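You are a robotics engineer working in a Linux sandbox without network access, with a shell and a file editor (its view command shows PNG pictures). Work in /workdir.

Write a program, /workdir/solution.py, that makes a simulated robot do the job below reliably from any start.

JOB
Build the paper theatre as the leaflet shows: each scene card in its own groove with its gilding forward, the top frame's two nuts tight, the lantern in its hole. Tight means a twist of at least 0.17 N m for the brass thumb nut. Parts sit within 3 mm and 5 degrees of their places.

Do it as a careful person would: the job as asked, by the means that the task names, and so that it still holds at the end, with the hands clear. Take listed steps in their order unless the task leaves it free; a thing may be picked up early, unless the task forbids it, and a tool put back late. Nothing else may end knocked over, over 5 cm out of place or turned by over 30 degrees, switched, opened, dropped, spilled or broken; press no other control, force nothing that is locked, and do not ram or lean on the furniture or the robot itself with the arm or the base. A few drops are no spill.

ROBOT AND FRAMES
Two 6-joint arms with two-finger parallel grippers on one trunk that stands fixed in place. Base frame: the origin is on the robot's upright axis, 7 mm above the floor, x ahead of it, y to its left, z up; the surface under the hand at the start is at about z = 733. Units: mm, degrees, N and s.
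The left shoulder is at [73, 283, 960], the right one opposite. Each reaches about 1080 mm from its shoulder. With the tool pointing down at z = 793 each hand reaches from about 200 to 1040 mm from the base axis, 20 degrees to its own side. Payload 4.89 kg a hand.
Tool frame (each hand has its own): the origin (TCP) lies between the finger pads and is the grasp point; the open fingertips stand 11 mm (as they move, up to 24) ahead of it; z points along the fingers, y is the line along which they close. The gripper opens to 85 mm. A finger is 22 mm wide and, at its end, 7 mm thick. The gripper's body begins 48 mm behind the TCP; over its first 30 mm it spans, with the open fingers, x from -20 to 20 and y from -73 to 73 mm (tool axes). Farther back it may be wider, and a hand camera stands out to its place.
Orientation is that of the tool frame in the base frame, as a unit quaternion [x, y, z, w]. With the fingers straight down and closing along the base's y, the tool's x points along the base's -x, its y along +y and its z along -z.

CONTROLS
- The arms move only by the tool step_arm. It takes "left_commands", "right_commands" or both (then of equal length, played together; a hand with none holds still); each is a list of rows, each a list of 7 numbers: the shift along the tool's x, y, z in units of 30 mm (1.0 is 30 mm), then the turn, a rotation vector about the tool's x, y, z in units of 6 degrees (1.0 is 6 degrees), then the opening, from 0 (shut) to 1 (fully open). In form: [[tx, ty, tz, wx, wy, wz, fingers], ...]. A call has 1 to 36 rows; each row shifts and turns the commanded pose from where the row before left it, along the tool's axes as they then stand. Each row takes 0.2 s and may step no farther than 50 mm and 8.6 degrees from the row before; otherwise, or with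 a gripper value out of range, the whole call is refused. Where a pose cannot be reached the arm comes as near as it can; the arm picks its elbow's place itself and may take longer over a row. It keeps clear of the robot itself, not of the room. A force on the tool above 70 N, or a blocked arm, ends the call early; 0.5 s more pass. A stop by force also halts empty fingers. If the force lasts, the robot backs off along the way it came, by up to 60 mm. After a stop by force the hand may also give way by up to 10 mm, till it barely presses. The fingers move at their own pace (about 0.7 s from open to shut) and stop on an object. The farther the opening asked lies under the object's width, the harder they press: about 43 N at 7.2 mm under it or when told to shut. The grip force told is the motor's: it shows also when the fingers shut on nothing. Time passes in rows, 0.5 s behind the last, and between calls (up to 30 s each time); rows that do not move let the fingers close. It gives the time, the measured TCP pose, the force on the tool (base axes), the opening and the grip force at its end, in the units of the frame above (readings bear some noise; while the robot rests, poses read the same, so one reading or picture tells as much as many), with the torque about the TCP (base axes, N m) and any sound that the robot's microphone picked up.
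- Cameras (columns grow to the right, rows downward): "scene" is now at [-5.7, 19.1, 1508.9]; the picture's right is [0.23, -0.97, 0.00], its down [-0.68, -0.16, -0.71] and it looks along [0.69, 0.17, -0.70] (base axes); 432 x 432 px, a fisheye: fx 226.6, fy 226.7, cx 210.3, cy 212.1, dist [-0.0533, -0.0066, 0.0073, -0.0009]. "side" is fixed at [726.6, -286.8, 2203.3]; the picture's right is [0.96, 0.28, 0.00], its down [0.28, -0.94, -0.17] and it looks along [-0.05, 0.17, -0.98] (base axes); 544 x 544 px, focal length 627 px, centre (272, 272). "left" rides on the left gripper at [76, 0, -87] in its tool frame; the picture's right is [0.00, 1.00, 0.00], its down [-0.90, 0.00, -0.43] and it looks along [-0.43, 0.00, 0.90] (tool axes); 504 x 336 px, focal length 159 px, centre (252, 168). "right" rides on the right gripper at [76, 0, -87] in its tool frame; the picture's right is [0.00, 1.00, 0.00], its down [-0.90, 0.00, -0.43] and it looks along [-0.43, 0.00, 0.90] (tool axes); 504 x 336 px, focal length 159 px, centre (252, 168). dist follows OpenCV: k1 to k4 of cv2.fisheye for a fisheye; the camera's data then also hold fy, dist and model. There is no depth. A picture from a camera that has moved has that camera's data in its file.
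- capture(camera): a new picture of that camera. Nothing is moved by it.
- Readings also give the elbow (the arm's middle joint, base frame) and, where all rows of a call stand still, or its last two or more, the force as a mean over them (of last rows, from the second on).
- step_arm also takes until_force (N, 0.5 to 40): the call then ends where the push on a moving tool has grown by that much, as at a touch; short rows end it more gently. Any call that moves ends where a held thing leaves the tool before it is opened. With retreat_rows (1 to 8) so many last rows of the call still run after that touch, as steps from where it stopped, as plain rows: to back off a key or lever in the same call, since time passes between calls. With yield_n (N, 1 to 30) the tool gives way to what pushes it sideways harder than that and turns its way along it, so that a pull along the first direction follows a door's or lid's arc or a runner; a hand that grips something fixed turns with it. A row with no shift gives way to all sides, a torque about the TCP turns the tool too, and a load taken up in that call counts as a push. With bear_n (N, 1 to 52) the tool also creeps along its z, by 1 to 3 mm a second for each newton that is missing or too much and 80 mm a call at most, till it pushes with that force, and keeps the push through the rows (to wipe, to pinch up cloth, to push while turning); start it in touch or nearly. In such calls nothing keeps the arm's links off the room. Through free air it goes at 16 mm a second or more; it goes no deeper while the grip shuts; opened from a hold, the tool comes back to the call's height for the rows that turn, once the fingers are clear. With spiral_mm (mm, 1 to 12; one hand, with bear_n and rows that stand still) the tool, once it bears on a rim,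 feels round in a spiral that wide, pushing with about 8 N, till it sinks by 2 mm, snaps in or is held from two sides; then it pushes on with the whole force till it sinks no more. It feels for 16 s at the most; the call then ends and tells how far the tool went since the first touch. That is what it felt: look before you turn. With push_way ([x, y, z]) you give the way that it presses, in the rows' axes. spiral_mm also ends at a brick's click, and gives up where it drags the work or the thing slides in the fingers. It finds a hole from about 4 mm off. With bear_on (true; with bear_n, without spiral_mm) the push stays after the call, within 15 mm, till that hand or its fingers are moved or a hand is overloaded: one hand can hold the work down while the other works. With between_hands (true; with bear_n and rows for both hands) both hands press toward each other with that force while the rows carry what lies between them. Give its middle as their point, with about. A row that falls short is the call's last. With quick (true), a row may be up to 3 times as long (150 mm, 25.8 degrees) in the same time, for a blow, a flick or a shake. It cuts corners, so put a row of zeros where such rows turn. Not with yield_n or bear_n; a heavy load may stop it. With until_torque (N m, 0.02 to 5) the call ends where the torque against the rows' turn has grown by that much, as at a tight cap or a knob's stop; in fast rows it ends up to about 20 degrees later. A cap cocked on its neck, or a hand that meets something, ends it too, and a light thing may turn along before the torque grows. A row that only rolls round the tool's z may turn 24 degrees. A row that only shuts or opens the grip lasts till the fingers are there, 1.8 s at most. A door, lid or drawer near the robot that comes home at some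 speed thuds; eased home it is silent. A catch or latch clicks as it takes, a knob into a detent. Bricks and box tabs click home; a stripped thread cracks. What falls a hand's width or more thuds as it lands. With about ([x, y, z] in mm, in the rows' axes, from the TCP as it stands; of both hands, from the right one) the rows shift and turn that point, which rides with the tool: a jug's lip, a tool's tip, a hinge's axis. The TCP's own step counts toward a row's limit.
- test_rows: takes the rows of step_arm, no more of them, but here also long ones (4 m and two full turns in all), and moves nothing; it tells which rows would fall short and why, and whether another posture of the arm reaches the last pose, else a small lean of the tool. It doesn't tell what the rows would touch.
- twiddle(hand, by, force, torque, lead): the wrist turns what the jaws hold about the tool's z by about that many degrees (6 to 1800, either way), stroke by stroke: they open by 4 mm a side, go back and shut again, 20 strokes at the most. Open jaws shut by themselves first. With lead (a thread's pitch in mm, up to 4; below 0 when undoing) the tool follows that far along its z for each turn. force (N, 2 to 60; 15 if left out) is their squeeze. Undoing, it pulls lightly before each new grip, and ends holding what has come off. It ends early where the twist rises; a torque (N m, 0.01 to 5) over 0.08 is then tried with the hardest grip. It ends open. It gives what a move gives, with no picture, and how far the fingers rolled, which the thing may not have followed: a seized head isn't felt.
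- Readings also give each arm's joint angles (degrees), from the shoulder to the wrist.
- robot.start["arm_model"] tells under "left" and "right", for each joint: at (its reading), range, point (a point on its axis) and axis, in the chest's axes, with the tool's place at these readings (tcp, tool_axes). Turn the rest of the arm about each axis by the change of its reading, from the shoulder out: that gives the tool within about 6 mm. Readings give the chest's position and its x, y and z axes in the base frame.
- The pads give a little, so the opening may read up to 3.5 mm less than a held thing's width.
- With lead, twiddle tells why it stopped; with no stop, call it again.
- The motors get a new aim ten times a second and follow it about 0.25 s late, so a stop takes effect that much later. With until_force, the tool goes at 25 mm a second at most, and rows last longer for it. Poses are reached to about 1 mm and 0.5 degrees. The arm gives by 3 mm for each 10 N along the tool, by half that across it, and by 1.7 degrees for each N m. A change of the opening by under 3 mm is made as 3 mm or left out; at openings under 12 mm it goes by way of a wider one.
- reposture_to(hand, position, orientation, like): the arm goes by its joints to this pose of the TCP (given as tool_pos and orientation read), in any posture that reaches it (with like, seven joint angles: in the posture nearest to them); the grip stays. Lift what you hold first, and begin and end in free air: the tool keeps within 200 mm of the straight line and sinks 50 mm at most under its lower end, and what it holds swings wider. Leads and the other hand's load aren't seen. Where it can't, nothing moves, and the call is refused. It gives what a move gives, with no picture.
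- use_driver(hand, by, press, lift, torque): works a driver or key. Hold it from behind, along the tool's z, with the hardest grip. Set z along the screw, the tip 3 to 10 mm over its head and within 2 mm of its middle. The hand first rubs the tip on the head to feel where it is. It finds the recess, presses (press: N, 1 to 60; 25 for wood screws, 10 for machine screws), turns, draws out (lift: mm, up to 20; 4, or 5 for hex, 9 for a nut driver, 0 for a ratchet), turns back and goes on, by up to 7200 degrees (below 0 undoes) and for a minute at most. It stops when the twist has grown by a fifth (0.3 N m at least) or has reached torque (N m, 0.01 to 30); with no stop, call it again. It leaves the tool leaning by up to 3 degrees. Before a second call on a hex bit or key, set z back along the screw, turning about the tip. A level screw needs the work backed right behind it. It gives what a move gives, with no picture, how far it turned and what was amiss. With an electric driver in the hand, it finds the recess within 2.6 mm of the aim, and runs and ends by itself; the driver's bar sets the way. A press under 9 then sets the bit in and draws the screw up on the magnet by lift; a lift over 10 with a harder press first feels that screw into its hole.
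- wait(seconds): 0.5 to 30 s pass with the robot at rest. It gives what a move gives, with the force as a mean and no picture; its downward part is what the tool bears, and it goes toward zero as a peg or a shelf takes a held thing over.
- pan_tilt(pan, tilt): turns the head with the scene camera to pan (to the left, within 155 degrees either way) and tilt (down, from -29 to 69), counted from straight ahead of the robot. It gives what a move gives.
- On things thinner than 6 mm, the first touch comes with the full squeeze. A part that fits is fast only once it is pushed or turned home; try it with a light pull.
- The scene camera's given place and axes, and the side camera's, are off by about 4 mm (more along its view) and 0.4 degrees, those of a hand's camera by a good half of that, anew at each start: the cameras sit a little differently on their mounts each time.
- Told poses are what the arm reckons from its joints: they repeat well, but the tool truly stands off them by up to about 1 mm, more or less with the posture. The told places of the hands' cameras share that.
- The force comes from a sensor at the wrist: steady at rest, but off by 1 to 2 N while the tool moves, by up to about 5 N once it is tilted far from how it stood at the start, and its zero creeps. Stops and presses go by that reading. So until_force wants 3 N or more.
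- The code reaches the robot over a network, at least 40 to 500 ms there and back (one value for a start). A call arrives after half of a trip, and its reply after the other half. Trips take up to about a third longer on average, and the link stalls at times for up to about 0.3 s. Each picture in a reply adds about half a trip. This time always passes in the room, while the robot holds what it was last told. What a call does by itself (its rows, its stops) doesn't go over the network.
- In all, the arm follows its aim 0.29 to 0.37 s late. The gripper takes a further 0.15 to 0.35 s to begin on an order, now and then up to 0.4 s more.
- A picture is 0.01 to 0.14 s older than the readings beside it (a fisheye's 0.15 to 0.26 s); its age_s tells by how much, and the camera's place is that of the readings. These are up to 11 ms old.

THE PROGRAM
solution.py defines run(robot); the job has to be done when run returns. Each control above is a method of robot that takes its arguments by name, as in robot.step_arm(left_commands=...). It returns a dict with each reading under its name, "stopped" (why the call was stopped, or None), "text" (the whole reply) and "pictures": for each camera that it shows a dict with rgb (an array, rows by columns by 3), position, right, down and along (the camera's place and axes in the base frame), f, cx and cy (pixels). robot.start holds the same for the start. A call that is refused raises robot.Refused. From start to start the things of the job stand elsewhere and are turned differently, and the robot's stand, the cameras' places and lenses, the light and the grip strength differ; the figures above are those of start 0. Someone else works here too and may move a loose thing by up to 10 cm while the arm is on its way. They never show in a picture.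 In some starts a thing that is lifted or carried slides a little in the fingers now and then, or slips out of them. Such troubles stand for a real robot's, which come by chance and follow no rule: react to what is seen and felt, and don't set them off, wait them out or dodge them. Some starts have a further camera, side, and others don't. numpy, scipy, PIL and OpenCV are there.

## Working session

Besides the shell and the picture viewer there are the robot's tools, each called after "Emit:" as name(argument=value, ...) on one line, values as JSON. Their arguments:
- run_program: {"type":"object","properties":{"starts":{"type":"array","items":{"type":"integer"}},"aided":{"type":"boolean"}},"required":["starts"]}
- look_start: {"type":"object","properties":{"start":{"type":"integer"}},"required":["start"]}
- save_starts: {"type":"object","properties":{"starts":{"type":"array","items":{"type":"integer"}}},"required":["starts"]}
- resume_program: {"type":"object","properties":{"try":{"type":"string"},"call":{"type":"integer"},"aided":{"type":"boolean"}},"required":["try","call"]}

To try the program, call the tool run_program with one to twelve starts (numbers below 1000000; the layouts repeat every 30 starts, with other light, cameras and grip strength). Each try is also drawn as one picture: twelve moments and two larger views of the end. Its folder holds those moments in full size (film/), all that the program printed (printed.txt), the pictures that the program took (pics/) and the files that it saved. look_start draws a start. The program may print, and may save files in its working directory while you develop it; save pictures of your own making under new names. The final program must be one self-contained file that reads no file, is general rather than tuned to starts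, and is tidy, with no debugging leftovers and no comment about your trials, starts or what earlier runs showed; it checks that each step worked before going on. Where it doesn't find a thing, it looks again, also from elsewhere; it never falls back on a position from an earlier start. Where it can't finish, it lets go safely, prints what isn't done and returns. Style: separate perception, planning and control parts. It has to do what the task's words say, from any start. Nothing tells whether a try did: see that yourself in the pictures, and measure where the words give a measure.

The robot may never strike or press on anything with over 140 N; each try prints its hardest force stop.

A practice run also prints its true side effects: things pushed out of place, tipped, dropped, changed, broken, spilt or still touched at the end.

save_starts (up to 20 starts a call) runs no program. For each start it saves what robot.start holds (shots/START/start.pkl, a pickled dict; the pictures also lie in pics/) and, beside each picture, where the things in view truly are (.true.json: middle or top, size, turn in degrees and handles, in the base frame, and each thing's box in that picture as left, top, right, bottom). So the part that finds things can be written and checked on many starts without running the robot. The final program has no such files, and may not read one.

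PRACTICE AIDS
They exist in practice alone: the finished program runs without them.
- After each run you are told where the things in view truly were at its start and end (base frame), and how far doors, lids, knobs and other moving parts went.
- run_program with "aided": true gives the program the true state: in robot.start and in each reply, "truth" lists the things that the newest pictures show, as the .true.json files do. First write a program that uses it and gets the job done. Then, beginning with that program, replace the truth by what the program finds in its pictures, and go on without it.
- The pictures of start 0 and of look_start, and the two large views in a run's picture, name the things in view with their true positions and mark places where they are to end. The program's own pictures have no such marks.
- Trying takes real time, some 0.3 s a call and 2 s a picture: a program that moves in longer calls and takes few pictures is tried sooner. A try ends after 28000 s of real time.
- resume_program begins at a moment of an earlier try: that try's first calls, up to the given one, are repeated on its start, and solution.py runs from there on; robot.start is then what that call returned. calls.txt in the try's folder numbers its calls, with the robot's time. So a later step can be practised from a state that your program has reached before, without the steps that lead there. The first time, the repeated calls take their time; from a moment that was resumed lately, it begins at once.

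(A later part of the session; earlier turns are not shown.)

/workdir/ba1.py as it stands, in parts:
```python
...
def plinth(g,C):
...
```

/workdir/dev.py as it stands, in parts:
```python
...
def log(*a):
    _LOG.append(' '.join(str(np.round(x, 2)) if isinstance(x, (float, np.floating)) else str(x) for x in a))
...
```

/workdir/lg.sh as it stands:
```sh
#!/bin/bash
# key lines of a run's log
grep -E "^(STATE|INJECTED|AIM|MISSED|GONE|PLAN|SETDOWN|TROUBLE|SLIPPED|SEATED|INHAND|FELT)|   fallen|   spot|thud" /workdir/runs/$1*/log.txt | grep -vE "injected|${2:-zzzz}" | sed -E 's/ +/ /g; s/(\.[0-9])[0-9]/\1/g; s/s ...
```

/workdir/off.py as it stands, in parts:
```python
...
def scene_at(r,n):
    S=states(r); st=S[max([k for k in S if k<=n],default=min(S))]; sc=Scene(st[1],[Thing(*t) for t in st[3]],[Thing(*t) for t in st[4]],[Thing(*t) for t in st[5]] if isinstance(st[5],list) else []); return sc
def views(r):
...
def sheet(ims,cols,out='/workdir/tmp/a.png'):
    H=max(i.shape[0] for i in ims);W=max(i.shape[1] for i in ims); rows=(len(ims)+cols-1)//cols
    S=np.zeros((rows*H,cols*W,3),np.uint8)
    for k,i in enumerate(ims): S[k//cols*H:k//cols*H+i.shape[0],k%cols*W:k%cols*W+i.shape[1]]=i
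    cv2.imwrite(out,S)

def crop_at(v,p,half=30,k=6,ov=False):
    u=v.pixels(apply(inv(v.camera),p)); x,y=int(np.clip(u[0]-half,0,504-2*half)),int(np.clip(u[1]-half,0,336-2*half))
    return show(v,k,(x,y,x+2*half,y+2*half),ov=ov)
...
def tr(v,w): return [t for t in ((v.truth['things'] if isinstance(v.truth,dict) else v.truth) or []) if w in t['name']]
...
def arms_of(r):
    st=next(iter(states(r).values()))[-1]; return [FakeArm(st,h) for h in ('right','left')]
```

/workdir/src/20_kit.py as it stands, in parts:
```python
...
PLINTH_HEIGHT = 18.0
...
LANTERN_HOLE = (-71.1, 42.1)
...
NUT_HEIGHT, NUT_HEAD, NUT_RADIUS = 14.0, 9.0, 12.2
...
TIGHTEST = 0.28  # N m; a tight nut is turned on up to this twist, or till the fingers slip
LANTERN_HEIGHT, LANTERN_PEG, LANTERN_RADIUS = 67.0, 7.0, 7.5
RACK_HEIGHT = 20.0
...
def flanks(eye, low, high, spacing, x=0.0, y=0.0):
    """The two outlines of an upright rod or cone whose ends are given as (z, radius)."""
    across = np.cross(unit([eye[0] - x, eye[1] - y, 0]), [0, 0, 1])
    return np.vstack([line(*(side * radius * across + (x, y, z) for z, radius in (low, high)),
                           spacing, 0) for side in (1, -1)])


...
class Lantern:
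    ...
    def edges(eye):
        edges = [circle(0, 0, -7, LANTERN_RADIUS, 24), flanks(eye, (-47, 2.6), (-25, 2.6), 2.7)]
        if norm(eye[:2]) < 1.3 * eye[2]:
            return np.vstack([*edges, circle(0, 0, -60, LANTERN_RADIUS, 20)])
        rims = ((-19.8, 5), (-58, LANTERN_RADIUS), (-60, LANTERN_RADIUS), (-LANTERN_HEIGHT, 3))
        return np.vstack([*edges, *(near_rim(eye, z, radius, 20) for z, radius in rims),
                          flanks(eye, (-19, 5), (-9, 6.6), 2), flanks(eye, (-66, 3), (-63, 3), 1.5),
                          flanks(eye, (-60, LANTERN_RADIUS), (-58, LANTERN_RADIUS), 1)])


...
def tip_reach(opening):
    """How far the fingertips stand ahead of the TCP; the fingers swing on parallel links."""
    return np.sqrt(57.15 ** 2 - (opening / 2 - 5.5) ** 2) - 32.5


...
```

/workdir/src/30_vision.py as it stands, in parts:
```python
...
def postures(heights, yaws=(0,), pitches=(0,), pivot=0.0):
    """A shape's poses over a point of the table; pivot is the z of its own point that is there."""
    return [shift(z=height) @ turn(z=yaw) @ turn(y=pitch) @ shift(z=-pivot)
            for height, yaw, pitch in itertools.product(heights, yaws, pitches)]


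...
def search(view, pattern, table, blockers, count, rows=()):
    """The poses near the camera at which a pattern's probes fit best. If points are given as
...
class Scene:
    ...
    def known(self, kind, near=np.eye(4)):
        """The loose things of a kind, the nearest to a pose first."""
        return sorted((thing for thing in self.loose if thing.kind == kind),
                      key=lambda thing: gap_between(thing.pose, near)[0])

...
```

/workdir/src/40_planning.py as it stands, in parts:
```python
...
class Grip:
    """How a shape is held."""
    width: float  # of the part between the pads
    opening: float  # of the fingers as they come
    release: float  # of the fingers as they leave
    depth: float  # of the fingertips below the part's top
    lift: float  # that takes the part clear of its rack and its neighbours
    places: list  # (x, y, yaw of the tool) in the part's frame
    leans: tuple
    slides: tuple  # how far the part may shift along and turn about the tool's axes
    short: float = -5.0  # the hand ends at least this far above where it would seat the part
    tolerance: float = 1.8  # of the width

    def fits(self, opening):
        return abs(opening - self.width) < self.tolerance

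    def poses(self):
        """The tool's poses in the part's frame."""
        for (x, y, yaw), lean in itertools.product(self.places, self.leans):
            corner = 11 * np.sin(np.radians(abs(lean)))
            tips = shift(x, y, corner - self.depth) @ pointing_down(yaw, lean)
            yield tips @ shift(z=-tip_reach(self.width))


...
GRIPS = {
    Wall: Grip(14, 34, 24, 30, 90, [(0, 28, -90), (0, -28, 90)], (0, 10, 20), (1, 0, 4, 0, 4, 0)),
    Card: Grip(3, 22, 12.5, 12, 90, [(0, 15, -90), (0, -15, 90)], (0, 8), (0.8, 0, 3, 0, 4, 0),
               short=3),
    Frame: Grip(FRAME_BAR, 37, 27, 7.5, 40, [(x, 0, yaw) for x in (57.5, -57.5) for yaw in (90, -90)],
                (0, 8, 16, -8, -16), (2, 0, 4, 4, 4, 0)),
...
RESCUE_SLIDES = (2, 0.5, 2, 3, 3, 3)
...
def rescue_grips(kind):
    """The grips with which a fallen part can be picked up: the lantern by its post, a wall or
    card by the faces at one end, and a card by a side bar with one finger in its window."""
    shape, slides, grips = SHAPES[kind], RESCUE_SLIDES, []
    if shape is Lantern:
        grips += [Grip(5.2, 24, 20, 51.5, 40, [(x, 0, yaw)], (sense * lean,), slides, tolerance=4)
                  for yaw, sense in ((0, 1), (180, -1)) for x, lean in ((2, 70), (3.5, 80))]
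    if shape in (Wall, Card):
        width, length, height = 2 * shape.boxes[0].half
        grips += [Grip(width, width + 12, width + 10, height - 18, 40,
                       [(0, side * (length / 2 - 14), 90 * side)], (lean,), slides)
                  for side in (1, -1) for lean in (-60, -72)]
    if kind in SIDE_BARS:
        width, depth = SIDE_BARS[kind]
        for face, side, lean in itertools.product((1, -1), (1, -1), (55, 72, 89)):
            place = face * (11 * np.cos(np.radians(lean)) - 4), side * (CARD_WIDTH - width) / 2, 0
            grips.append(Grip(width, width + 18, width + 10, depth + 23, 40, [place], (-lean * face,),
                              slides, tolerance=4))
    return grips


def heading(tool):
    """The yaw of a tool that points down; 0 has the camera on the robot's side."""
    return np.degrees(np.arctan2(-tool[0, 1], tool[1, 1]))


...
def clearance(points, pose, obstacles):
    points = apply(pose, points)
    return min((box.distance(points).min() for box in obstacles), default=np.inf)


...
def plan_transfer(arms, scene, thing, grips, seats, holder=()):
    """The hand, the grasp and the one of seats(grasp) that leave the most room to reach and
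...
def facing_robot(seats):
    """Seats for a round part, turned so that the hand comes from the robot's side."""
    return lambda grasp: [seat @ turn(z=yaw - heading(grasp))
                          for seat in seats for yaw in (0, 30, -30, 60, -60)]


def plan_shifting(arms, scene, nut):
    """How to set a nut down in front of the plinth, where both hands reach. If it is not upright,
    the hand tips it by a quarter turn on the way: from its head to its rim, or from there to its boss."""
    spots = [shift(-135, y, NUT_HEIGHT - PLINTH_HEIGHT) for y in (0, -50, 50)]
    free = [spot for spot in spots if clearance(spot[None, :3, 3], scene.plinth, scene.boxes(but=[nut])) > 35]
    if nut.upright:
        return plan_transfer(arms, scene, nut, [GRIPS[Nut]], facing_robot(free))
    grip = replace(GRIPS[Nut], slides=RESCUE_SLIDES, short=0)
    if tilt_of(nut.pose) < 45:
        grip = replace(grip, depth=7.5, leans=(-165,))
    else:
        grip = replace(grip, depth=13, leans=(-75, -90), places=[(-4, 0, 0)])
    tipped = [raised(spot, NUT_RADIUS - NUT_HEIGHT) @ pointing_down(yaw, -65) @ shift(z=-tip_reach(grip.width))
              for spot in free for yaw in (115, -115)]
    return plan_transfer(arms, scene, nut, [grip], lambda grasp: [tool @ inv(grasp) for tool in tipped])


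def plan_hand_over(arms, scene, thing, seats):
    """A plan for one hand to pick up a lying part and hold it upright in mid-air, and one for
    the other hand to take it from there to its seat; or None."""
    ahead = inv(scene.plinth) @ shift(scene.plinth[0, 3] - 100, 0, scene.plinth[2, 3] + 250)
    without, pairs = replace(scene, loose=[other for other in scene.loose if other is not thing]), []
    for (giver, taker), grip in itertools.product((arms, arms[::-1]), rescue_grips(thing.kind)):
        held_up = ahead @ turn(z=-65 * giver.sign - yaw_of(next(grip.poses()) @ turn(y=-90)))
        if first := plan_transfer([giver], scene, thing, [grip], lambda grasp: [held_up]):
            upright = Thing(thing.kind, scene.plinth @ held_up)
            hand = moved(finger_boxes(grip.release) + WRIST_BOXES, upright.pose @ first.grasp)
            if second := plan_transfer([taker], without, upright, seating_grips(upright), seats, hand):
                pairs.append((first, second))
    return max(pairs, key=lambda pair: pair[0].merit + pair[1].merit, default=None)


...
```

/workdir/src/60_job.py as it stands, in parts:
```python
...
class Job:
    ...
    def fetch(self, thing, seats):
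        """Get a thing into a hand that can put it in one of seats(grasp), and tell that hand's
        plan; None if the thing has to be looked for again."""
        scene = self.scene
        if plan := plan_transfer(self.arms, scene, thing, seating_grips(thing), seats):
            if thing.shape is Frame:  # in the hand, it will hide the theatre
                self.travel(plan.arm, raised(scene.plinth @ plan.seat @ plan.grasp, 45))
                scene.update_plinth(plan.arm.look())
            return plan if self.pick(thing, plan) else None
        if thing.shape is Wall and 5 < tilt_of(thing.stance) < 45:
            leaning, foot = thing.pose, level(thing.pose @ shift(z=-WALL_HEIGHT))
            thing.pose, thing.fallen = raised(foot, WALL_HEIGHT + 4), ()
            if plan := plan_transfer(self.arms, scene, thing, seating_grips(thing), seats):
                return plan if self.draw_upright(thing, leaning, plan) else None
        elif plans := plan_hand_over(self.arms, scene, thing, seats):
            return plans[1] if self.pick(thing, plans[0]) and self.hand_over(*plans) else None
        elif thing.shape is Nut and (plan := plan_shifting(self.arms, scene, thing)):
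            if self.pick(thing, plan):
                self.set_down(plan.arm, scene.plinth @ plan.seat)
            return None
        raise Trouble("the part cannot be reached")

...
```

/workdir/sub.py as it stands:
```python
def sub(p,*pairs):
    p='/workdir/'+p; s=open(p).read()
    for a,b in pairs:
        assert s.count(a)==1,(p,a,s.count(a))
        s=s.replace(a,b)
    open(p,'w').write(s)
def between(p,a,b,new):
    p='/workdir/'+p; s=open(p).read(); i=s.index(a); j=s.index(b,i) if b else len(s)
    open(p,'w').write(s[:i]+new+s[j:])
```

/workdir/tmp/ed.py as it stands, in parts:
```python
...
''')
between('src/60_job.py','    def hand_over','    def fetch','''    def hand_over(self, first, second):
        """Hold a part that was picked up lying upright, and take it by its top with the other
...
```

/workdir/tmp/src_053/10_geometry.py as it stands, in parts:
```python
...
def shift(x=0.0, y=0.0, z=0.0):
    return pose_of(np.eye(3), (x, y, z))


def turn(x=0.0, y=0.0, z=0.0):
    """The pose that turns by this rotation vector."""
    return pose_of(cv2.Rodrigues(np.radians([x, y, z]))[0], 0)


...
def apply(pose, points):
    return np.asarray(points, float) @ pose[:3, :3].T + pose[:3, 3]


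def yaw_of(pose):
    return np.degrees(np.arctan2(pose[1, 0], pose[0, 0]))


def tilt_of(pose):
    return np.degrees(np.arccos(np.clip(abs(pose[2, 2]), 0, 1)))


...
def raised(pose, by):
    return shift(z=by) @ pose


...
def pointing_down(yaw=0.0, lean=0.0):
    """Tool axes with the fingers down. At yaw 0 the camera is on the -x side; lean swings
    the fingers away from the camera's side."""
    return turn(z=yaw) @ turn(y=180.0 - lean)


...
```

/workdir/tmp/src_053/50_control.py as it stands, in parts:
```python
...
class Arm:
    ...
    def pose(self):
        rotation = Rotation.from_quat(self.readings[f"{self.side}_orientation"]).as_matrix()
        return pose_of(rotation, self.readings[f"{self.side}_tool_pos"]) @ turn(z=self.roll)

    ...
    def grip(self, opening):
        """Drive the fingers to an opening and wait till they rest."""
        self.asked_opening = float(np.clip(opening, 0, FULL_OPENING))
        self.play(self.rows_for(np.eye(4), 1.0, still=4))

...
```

Emit:
resume_program(try="033_start36", call=421, aided=true)

```text
start 36: the program ran to its end; ended at 1627 s after 166 calls; force stops 0; side effects: none; picture: runs/058_start36/film.png
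truly, at the start (base frame, mm): grooved wall middle [607.0, 175.0, 801.0], turned -175.0 degrees; grooved wall middle [608.0, -297.0, 801.0], turned -175.0 degrees; sky scene card middle [559.0, -301.0, 796.0], turned -85.0 degrees; hill scene card middle [519.0, 167.0, 796.0], turned -85.0 degrees; town scene card middle [440.0, 160.0, 796.0], turned -85.0 degrees; forest scene card middle [520.0, -305.0, 796.0], turned -85.0 degrees; fence scene card middle [558.0, 170.0, 796.0], turned -85.0 degrees; curtain scene card middle [482.0, -308.0, 796.0], turned -85.0 degrees; arch scene card middle [478.0, 163.0, 796.0], turned -85.0 degrees; top frame middle [722.0, -293.0, 752.0], turned -76.0 degrees; toy street lantern middle [561.0, -422.0, 787.0], turned -85.0 degrees; brass thumb nut middle [625.0, 350.0, 755.0], turned -24.0 degrees; brass thumb nut middle [756.0, -9.0, 755.0], turned -42.0 degrees; theatre plinth middle [590.0, -63.0, 812.0], turned -85.0 degrees; leaflet middle [923.0, -11.0, 881.0], turned -78.0 degrees; fibre paste jar lid middle [953.0, 491.0, 810.0], turned -81.0 degrees
truly, at the end (base frame, mm): grooved wall middle [600.0, 8.0, 806.0], turned -85.0 degrees; grooved wall middle [611.0, -131.0, 806.0], turned 95.0 degrees; sky scene card middle [653.0, -59.0, 809.0], turned -86.0 degrees; hill scene card middle [637.0, -60.0, 809.0], turned -86.0 degrees; town scene card middle [621.0, -60.0, 809.0], turned -86.0 degrees; forest scene card middle [606.0, -62.0, 809.0], turned -85.0 degrees; fence scene card middle [590.0, -63.0, 809.0], turned -85.0 degrees; curtain scene card middle [573.0, -64.0, 809.0], turned -85.0 degrees; arch scene card middle [558.0, -66.0, 809.0], turned -86.0 degrees; top frame middle [606.0, -63.0, 858.0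], turned 94.0 degrees; toy street lantern middle [498.0, -226.0, 765.0], turned 126.0 degrees; brass thumb nut middle [598.0, 26.0, 870.0], turned -32.0 degrees; brass thumb nut middle [612.0, -149.0, 870.0], turned 10.0 degrees; theatre plinth middle [589.0, -63.0, 812.0], turned -85.0 degrees; leaflet middle [923.0, -11.0, 881.0], turned -78.0 degrees
9 478 [([515.0, -27.0, 792.0], -74.0, 0)]
13 550 [([515.0, -27.0, 792.0], 133.0, 0)]
FAILED Trouble('the part cannot be reached')
```

```bash
cd /workdir && ./lg.sh 058 'spot|^PLAN lantern \[' | cut -c1-150 | tail -32; cat > tmp/v.py <<'EOF'
from off import *
V=views('058'); ns=sorted(V)[-3:]; print(ns,tr(V[ns[0]],'lantern')); c=np.array([498,-226,765.]); sheet([crop_at(V[n],c,70,3)[::-1,::-1] for n in ns],3)
EOF
./py tmp/v.py
```

```text
AIM lantern [ 0.9 -0.3 0.6] 1 0 toy street lantern
SETDOWN
INHAND Lantern 488 [ 0.3 -1.3 -0. ] TRUE lantern off [ 0.6 -0.3 0.0] tilt 1 est [-0.6 -0.1 0.4 ]
STATE 499 ('fit_lantern',)
AIM lantern [ 0.1 -0.5 -0.6] 1 0 toy street lantern
INJECTED lantern 5
 fallen Lantern [512, 514, 516] [ 524.6 -316.4 775.9] tilt 86 77; [ 524.6 -316.4 775.6] tilt 86 73;
PLAN lantern-FALLEN [ -73.8 -214.9 12.3 -49.9 75.5 56.6] NONE
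PLAN lantern-FALLEN [ -73.8 -214.9 12.3 -49.9 75.5 56.6] right grasp [-21.0 0. -32.7] pick 73.9 put 60.2 lean 70.0 -4.8
PLAN lantern-FALLEN [ -73.8 -214.9 12.3 -49.9 75.5 56.6] right grasp [-20.7 0. -36.4] pick 73.9 put 60.2 lean 80.0 -5.6
PLAN lantern-FALLEN [ -73.8 -214.9 12.3 -49.9 75.5 56.6] right grasp [-21.0 0. -32.7] pick -106.0 put -119.7 lean 70.0 -5.2
PLAN lantern-FALLEN [ -73.8 -214.9 12.3 -49.9 75.5 56.6] right grasp [-20.7 0. -36.4] pick -106.0 put -119.7 lean 80.0 -6.5
PLAN lantern-FALLEN [ -73.8 -214.9 12.3 -49.9 75.5 56.6] left grasp [-21.0 0. -32.7] pick 73.9 put -69.7 lean 70.0 -7.0
PLAN lantern-FALLEN [ -73.8 -214.9 12.3 -49.9 75.5 56.6] left grasp [-20.7 0. -36.4] pick 73.9 put -69.7 lean 80.0 -7.8
PLAN lantern-FALLEN [ -73.8 -214.9 12.3 -49.9 75.5 56.6] left grasp [-21.0 0. -32.7] pick -106.0 put 110.2 lean 70.0 -7.4
PLAN lantern-FALLEN [ -73.8 -214.9 12.3 -49.9 75.5 56.6] left grasp [-20.7 0. -36.4] pick -106.0 put 110.2 lean 80.0 -8.7
AIM lantern fallen [0.8 0.4 1.4] 86 90 toy street lantern
INHAND Lantern 525 [-0.0 0.4 0.2] TRUE lantern off [ 0.4 -0.4 1.2] tilt 4 est [-0.1 -0.0 0.6]
AIM lantern [-0.5 -0.2 0.7] 1 4 toy street lantern
INHAND Lantern 535 [-0.8 -2.6 0. ] TRUE lantern off [ 1.2 0.8 -0.1] tilt 3 est [-1.2 0.3 2.6]
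INHAND Lantern 537 [-0.8 -3.0 0. ] TRUE lantern off [ 1.1 1.4 -0.0] tilt 1 est [-1.4 0.4 2.5]
SEATED lantern [ 0.3 -0.2 0.2 -0.1 -0.0 0. ]
AIM lantern [ 0.4 -0.1 0.4] 1 0 toy street lantern
SETDOWN
INHAND Lantern 561 [ 0.2 -1.5 -0. ] TRUE lantern off [ 0.1 -0.2 -0.7] tilt 1 est [-0.7 -0.0 -0.1]
STATE 572 ('fit_lantern',)
AIM lantern [-0.1 -0.0 -0.6] 0 0 toy street lantern
INJECTED lantern 9
 fallen Lantern [583, 585, 587] [ 498.7 -226.2 763.8 ] tilt 69 143; [ 498.7 -226.2 763.7] tilt 69 143; [ 498.7 -226.2 763.8 ] tilt 69 141;
PLAN lantern-FALLEN [-107.8 -123.2 -14.2 -89.8 80.8 61.6] NONE
TROUBLE ('the part cannot be reached',) ['g:2027', 'fit_lantern:1875', 'fit:1841', 'fetch:1731']
TROUBLE Trouble('the part cannot be reached') ['run:2101', 'run:1956', 'resumed:1951', 'g:2027', 'fit_lantern:1875', 'fit:1841', 'fetch:1731']
[583, 585, 587] [{'name': 'toy street lantern', 'centre': [498.0, -226.0, 765.0], 'size': [15.0, 15.0, 67.0], 'yaw': 126.0, 'tilt': 112, 'foot_top_z': [744.0, 785.0]}]
```

View /workdir/tmp/a.png

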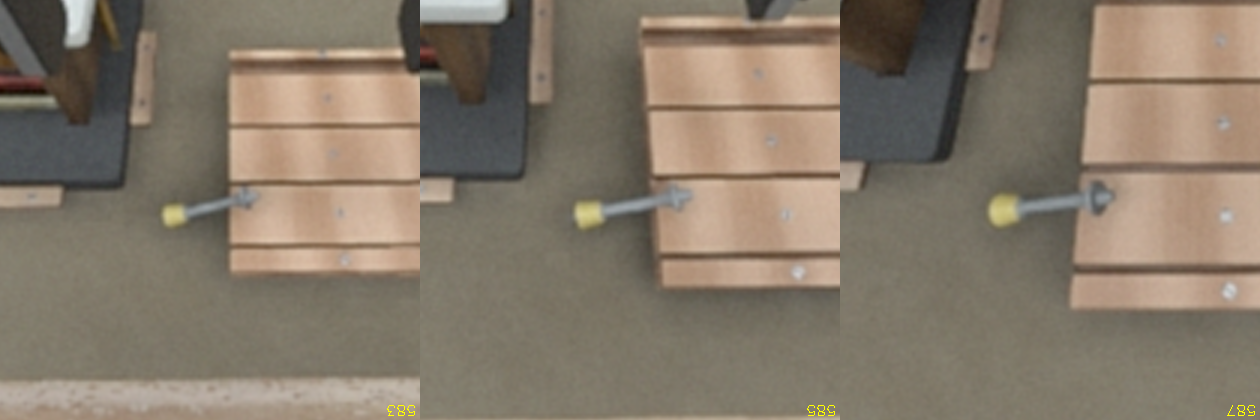

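```bash
cd /workdir && cat > tmp/l1.py <<'EOF'
from off import *
import sys
from multiprocessing import Pool
seats=facing_robot([shift(*LANTERN_HOLE, LANTERN_HEIGHT - LANTERN_PEG)])
def one(a):
    r,x,y,z,yaw,tilt=a; sc=scene_at(r,9999); arms=arms_of(r); th=sc.known('lantern')[0]; th.fallen=(1,)
    th.pose=sc.plinth@shift(x,y,z)@turn(z=yaw)@turn(y=tilt)@shift(z=33)
    p=plan_hand_over(arms,sc,th,seats)
    return '   -  ' if not p else f'{p[0].arm.side[0]}{p[0].grip.leans[0]:4.0f} '
if __name__=='__main__':
  P=Pool(2)
  for r in ('033_start36','053_start59'):
    for (x,y,z,tilt,yaws) in [(-105,-154,-2,112,(60,100,130)),(-105,-154,-2,70,(-60,-100,-130)),(-50,-154,-2,112,(60,100,130)),(-50,-154,-2,70,(-60,-100,-130)),(-60,-135,-10,90,(0,30,150,180)),(-120,-50,-10,90,(90,-90,45,135)),(-71,-20,7,90,(90,-90)),(-71,-70,7,90,(90,-90)),(-110,-330,-10,90,(0,180)),(-100,-318,-2,112,(-90,)),(-100,-318,-2,70,(90,))]:
        print(r,x,y,z,tilt,yaws,*P.map(one,[(r,x,y,z,w,tilt) for w in yaws]))
EOF
time ./py tmp/l1.py; sed -i 's/for x, lean in ((2, 70), (3.5, 80))\]/for x, lean in ((2, 70), (3.5, 80), (4, 95), (2, 110))]/' src/40_planning.py; time ./py tmp/l1.py
```

```text
033_start36 -105 -154 -2 112 (60, 100, 130)    -   r  80     -  
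033_start36 -105 -154 -2 70 (-60, -100, -130)    -   r  70     -  
033_start36 -50 -154 -2 112 (60, 100, 130)    -      -      -  
033_start36 -50 -154 -2 70 (-60, -100, -130)    -   r  70     -  
033_start36 -60 -135 -10 90 (0, 30, 150, 180)    -      -      -   r -70 
033_start36 -120 -50 -10 90 (90, -90, 45, 135) r  70  r  70  r  80  r  70 
033_start36 -71 -20 7 90 (90, -90)    -      -  
033_start36 -71 -70 7 90 (90, -90)    -      -  
033_start36 -110 -330 -10 90 (0, 180)    -      -  
033_start36 -100 -318 -2 112 (-90,) r  70 
033_start36 -100 -318 -2 70 (90,) r  70 
053_start59 -105 -154 -2 112 (60, 100, 130)    -      -      -  
053_start59 -105 -154 -2 70 (-60, -100, -130)    -   r  70     -  
053_start59 -50 -154 -2 112 (60, 100, 130)    -      -      -  
053_start59 -50 -154 -2 70 (-60, -100, -130)    -   r  70     -  
053_start59 -60 -135 -10 90 (0, 30, 150, 180)    -      -      -   r -70 
053_start59 -120 -50 -10 90 (90, -90, 45, 135) r  70  r  70  r  80  r  70 
053_start59 -71 -20 7 90 (90, -90)    -      -  
053_start59 -71 -70 7 90 (90, -90)    -      -  
053_start59 -110 -330 -10 90 (0, 180)    -      -  
053_start59 -100 -318 -2 112 (-90,) r  70 
053_start59 -100 -318 -2 70 (90,) r  70 
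033_start36 -105 -154 -2 112 (60, 100, 130) r-110  r-110  r-110 
033_start36 -105 -154 -2 70 (-60, -100, -130) r-110  r  70     -  
033_start36 -50 -154 -2 112 (60, 100, 130)    -   r-110  r-110 
033_start36 -50 -154 -2 70 (-60, -100, -130)    -   r  70     -  
033_start36 -60 -135 -10 90 (0, 30, 150, 180)    -      -      -   r -70 
033_start36 -120 -50 -10 90 (90, -90, 45, 135) r-110  r-110  r-110  r  70 
033_start36 -71 -20 7 90 (90, -90)    -      -  
033_start36 -71 -70 7 90 (90, -90)    -      -  
033_start36 -110 -330 -10 90 (0, 180)    -      -  
033_start36 -100 -318 -2 112 (-90,) r-110 
033_start36 -100 -318 -2 70 (90,) r-110 
053_start59 -105 -154 -2 112 (60, 100, 130) r-110  r-110  r-110 
053_start59 -105 -154 -2 70 (-60, -100, -130) r-110  r  70     -  
053_start59 -50 -154 -2 112 (60, 100, 130)    -   r-110  r-110 
053_start59 -50 -154 -2 70 (-60, -100, -130)    -   r  70     -  
053_start59 -60 -135 -10 90 (0, 30, 150, 180)    -      -      -   r -70 
053_start59 -120 -50 -10 90 (90, -90, 45, 135) r-110  r-110  r-110  r  70 
053_start59 -71 -20 7 90 (90, -90)    -      -  
053_start59 -71 -70 7 90 (90, -90)    -      -  
053_start59 -110 -330 -10 90 (0, 180)    -      -  
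053_start59 -100 -318 -2 112 (-90,) r-110 
053_start59 -100 -318 -2 70 (90,) r-110 
real	0m43.407s
user	0m57.607s
sys	0m0.049s

real	1m3.893s
user	1m40.966s
sys	0m0.068s
```

```bash
cd /workdir && cat > tmp/slips.py <<'EOF'
import glob,re,collections
C=collections.Counter(); N=collections.Counter()
for d in sorted(glob.glob('/workdir/runs/0*')):
    r=d.split('/')[-1]
    try: L=open(d+'/log.txt').read().split('\n')
    except: continue
    if r<'018' or any('INJECTED' in l for l in L): continue
    kind=None;tg=0
    for i,l in enumerate(L):
        if l.startswith('STATE'): kind=re.sub(r"[(),']|fit_|-?1",'',l.split(' ',2)[2]).split()[0]; N[kind]+=1
        if l.startswith('#'):
            t=float(l.split()[1][2:])
            if 'left the tool' in l:
                C[kind]+=1
                nx=next((x for x in L[i:] if x.startswith('PLAN')),'')
                if kind in('lantern','wall','frame') or 'FALLEN' in nx: print(r,kind,l.split()[0],l.split()[4],re.search(r'row \d+',l)[0],re.sub(' +',' ',nx)[:70])
print(C,N)
EOF
python3 tmp/slips.py
```

```text
020_start10 wall #33 n=19 row 6 PLAN wall [ -2.31 -235.13 82.16 -0.18 -0.57 -0.01] right grasp [-0. 28
027_start19 frame #280 n=8 row 8 PLAN frame [ 130.8 -340.74 -9.18 0.07 0.01 83.49] right grasp [-57.5 0
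027_start20 lantern #449 n=16 row 15 
028_start21 wall #71 n=17 row 7 PLAN wall [ -2.49 -239.76 82.74 -0.11 -0.07 -0.03] right grasp [ -0. -
028_start29 frame #327 n=23 row 12 PLAN frame [ 126.66 -252.41 -8.83 -0.05 -0.02 84.64] right grasp [-57.
028_start29 lantern #515 n=16 row 8 
028_start31 frame #271 n=31 row 9 PLAN frame [ 88.71 -244.29 -2.03 -0.07 0.27 11.31] right grasp [57.5 0
033_start39 wall #32 n=16 row 7 PLAN wall [ 37.9 234.11 83.33 -0.15 -0.14 -0.1 ] right grasp [-0. 28. 
033_start39 wall #48 n=17 row 9 PLAN wall [ 38. 229.52 83.21 -0.18 -0.11 -0.08] right grasp [-0. 28. 4
033_start43 wall #56 n=17 row 4 PLAN wall-FALLEN [ -50.46 -232.82 80.1 0.33 -30.99 -0.06] left grasp [
052_start43 frame #314 n=33 row 7 PLAN frame [ 178.69 -244.7 -7.48 0.08 -0.42 9.01] right grasp [-57.5 0
052_start46 wall #30 n=16 row 11 PLAN wall [ 38.25 246.33 82.89 0.02 -0.51 -0.08] left grasp [-0. 28. -
052_start50 card #294 n=16 row 10 PLAN arch-FALLEN [ -1.39 -233.69 -0.5 -0.96 87.83 -0.65] NONE
053_start54 wall #31 n=17 row 16 PLAN wall [ 37.88 250.83 83.76 0.07 -0.16 -0.07] left grasp [-0. 28. -
Counter({'card': 21, 'nut': 8, 'wall': 7, 'frame': 4, 'lantern': 2, None: 1}) Counter({'card': 468, 'wall': 146, 'nut': 124, 'frame': 64, 'tighten_nuts': 58, 'lantern': 54})
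```

```bash
cd /workdir && sed -i 's/for x, lean in ((2, 70), (3.5, 80), (4, 95), (2, 110))\]/for x, lean in ((2, 70), (3.5, 80))]/' src/40_planning.py && cat > tmp/e.py <<'EOF'
from sub import *
sub('src/40_planning.py',
('''    tolerance: float = 1.8  # of the width
''','''    tolerance: float = 1.8  # of the width
    rolls: tuple = (0,)  # of the tool about its own axis
'''),
('''        for (x, y, yaw), lean in itertools.product(self.places, self.leans):''','''        for (x, y, yaw), lean, roll in itertools.product(self.places, self.leans, self.rolls):'''),
('''            yield tips @ shift(z=-tip_reach(self.width))''','''            yield tips @ turn(z=roll) @ shift(z=-tip_reach(self.width))'''))
between('src/40_planning.py','def plan_shifting','def plan_hand_over','''def shifting_lantern(lantern, spots):
    """Grips of a lying lantern, by its post or by its two ends, and seats that lay it on these spots."""
    sides = [(*apply(turn(z=yaw), (4 - abs(yaw) / 10, 0, 0))[:2], yaw) for yaw in (0, 20, -20)]
    post = Grip(2 * LANTERN_POST, 14, 20, 42, 40, sides, (60, 75, 90, 105, 120), RESCUE_SLIDES,
                short=0, tolerance=4, rolls=(0, 180))
    ends = replace(post, width=LANTERN_HEIGHT, opening=77, release=77, depth=44.5, leans=(90,), rolls=(90, -90))
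    lying = postures([LANTERN_RADIUS], (90, -90, 135, -135), [90], -LANTERN_HEIGHT / 2)
    return [post, replace(post, depth=55), ends], lambda grasp: [
        spot @ posture @ turn(z=-yaw_of(grasp @ turn(y=-90))) for spot in spots for posture in lying]


def shifting_nut(nut, spots):
    """Grips of a nut, and seats that set it on these spots. If it is not upright, they tip it by
    about a quarter turn: from its head onto its rim, or from its rim onto its boss."""
    if nut.upright:
        return [GRIPS[Nut]], facing_robot([raised(spot, NUT_HEIGHT) for spot in spots])
    grip = replace(GRIPS[Nut], depth=7.5, leans=(-165,), slides=RESCUE_SLIDES, short=0)
    if tilt_of(nut.pose) > 45:
        grip = replace(grip, depth=13, leans=(-75, -90), places=[(-4, 0, 0)])
    tools = [raised(spot, NUT_RADIUS) @ pointing_down(yaw, -65) @ shift(z=-tip_reach(grip.width))
             for spot in spots for yaw in (115, -115)]
    return [grip], lambda grasp: [tool @ inv(grasp) for tool in tools]


def plan_shifting(arms, scene, thing):
    """How to set a small part down in front of the plinth, where both hands get at it; or None."""
    if shifting := {Nut: shifting_nut, Lantern: shifting_lantern}.get(thing.shape):
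        spots, boxes = [shift(-135, y, -PLINTH_HEIGHT) for y in (0, -50, 50)], scene.boxes(but=[thing])
        free = [spot for spot in spots if clearance(spot[None, :3, 3], scene.plinth, boxes) > 35]
        return plan_transfer(arms, scene, thing, *shifting(thing, free))
    return None


''')
sub('src/40_planning.py',('Grip(5.2, 24, 20, 51.5','Grip(2 * LANTERN_POST, 24, 20, 51.5'))
sub('src/20_kit.py',('LANTERN_HEIGHT, LANTERN_PEG, LANTERN_RADIUS = 67.0, 7.0, 7.5','LANTERN_HEIGHT, LANTERN_PEG = 67.0, 7.0\nLANTERN_RADIUS, LANTERN_POST = 7.5, 2.6  # the radii of its cap and foot, and of its post'),
('flanks(eye, (-47, 2.6), (-25, 2.6), 2.7)]','\n                 flanks(eye, (-47, LANTERN_POST), (-25, LANTERN_POST), 2.7)]'))
sub('src/20_kit.py',('24), \n','24),\n'))
sub('src/60_job.py',('elif thing.shape is Nut and (plan := plan_shifting(self.arms, scene, thing)):','elif plan := plan_shifting(self.arms, scene, thing):'))
sub('tmp/l1.py',("    return '   -  ' if not p else","    import time; t0=time.time(); q=None if p else plan_shifting(arms,sc,th)\n    if q: return f'S({q.arm.side[0]} w{q.grip.width:.0f} d{q.grip.depth:.0f} t{tilt_of(th.pose@q.grasp):.0f} h{heading(th.pose@q.grasp):.0f} {q.merit:.1f} {time.time()-t0:.0f}s)'\n    return '   -  ' if not p else"),("('033_start36','053_start59')","('033_start36',)"))
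EOF
PYTHONPATH=. python3 tmp/e.py; time ./py tmp/l1.py
```

```text
033_start36 -105 -154 -2 112 (60, 100, 130) S(r w5 d55 t7 h65 0.1 2s) r  80  S(r w67 d44 t22 h45 -0.0 3s)
033_start36 -105 -154 -2 70 (-60, -100, -130) S(r w67 d44 t20 h35 0.4 2s) r  70  S(r w5 d55 t20 h62 -0.3 2s)
033_start36 -50 -154 -2 112 (60, 100, 130) S(r w5 d55 t7 h65 0.2 1s) S(r w5 d55 t7 h105 0.2 1s) S(r w5 d55 t7 h-45 0.2 1s)
033_start36 -50 -154 -2 70 (-60, -100, -130) S(r w67 d44 t28 h35 -1.0 2s) r  70  S(r w5 d55 t21 h62 -1.7 2s)
033_start36 -60 -135 -10 90 (0, 30, 150, 180) S(r w67 d44 t20 h95 1.1 2s) S(r w5 d42 t15 h35 0.6 1s) S(r w5 d42 t20 h-25 0.1 2s) r -70 
033_start36 -120 -50 -10 90 (90, -90, 45, 135) r  70  r  70  r  80  r  70 
033_start36 -71 -20 7 90 (90, -90) S(l w67 d44 t20 h5 1.0 1s) S(l w67 d44 t20 h5 1.0 1s)
033_start36 -71 -70 7 90 (90, -90) S(r w67 d44 t20 h5 0.7 2s) S(r w67 d44 t20 h5 0.7 1s)
033_start36 -110 -330 -10 90 (0, 180) S(r w67 d44 t0 h-85 2.8 2s) S(r w67 d44 t0 h-85 2.8 3s)
033_start36 -100 -318 -2 112 (-90,) r  70 
033_start36 -100 -318 -2 70 (90,) r  70 
real	0m41.472s
user	1m5.486s
sys	0m0.096s
```

```bash
cd /workdir && ls && wc -l src/*.py && cat build.sh && cat exp/dl.py && cat exp/lib.py && cat mkres.py
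```

```text
ba1.py
ba2.py
build.sh
cl.sh
dev.py
dump.py
exp
kin0.py
leafrect.py
lg.sh
lib0.py
meas.py
mkres.py
off.py
pics
py
reach.py
runs
sheet.py
shots
sm.py
solution.py
src
start0
sub.py
t1.py
t2.py
t3.py
t4.py
t5.py
t6.py
t7.py
t8.py
tmp
tr.py
up.py
vis0.py
    6 src/00_about.py
  135 src/10_geometry.py
  267 src/20_kit.py
  629 src/30_vision.py
  308 src/40_planning.py
  154 src/50_control.py
  458 src/60_job.py
 1957 total
#!/bin/bash
# build.sh [final | extra files...]
cd /workdir
if [ "$1" = final ]; then cat src/*.py > solution.py; else cat src/*.py "$@" dev.py > solution.py; fi
python3 -c "import ast;ast.parse(open('solution.py').read())"
def unbuild(job, home):
    scene = job.scene; part = scene.built.pop(); thing = Thing(part.kind, scene.plinth @ part.pose, 500, CARDS.get(part.kind)); scene.loose.append(thing)
    seat = inv(scene.plinth) @ home
    plan = plan_transfer(job.arms, scene, thing, [GRIPS[thing.shape]], facing_robot([seat]) if thing.shape in (Nut, Lantern) else lambda g: [seat])
    assert job.pick(thing, plan); job.set_down(plan.arm, scene.plinth @ plan.seat); thing.merit = 500; scene.loose.append(thing)
def resumed(job):
    home = job.scene.known('lantern')[0].pose.copy()
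    for n in ROWS:
        _DROP['lantern'] = n; job.fit_lantern(); print(n, _N[0], true('lantern'))
        unbuild(job, home)
ROWS = (9, 13, 17, 22, 26)
def grab(job, thing, home):
    scene = job.scene; seat = inv(scene.plinth) @ home
    plan = plan_transfer(job.arms, scene, thing, [GRIPS[thing.shape], replace(GRIPS[thing.shape], opening=10, depth=9)], facing_robot([seat]) if thing.shape in (Nut, Lantern) else lambda g: [seat, seat @ turn(z=180)][:1 + (thing.shape is Frame)])
    assert job.pick(thing, plan); return plan
def drop(job, thing, where):
    plan = grab(job, thing, level(where)); arm = plan.arm
    if (inv(job.scene.plinth @ plan.seat) @ where)[0, 0] < 0 and thing.shape is Frame: where = where @ turn(z=180)
    if thing.shape in (Nut, Lantern): where = where @ inv(level(where)) @ job.scene.plinth @ plan.seat
    job.travel(arm, where @ inv(arm.hold.measured)); w = arm.hold.grip.width; arm.hold = None
    arm.grip(w + 12); arm.move(raised(arm.pose, 30)); thing.pose = level(where); job.scene.doubt(thing); arm.look(); log('INJECTED', thing.kind, true(thing.kind))
def series(job, kind, fit, offs, near=np.eye(4)):
    scene = job.scene; thing = scene.known(kind, near)[0]; home = level(thing.pose)
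    for k, off in enumerate(offs):
        if k:
            part = scene.built.pop(); thing = Thing(part.kind, scene.plinth @ part.pose, 500, CARDS.get(part.kind)); scene.loose.append(thing)
            if thing.shape is Card: thing.pose = raised(thing.pose, 5)
        drop(job, thing, off(home) if callable(off) else home @ off); fit(); print(_N[0], true(kind))
# mkres.py RUN CALL body.py : builds solution.py that resumes with `job` restored and runs body (a def resumed(job))
import sys,pickle,glob,base64,subprocess
d=sorted(glob.glob(f'/workdir/runs/{sys.argv[1]}*'))[0]; n=int(sys.argv[2])
blob=pickle.load(open(d+'/states.pkl','rb'))[n]
open('/workdir/tmp/res.py','w').write(f"\n\nimport base64\n_BLOB=base64.b64decode({base64.b64encode(blob)!r})\n"+open(sys.argv[3]).read()+f"\ndef run(robot):\n    resumed(restore(robot,_BLOB,{n}))\n")
subprocess.run(['./build.sh','tmp/res.py'],check=True); print(d,pickle.loads(blob)[0])
```

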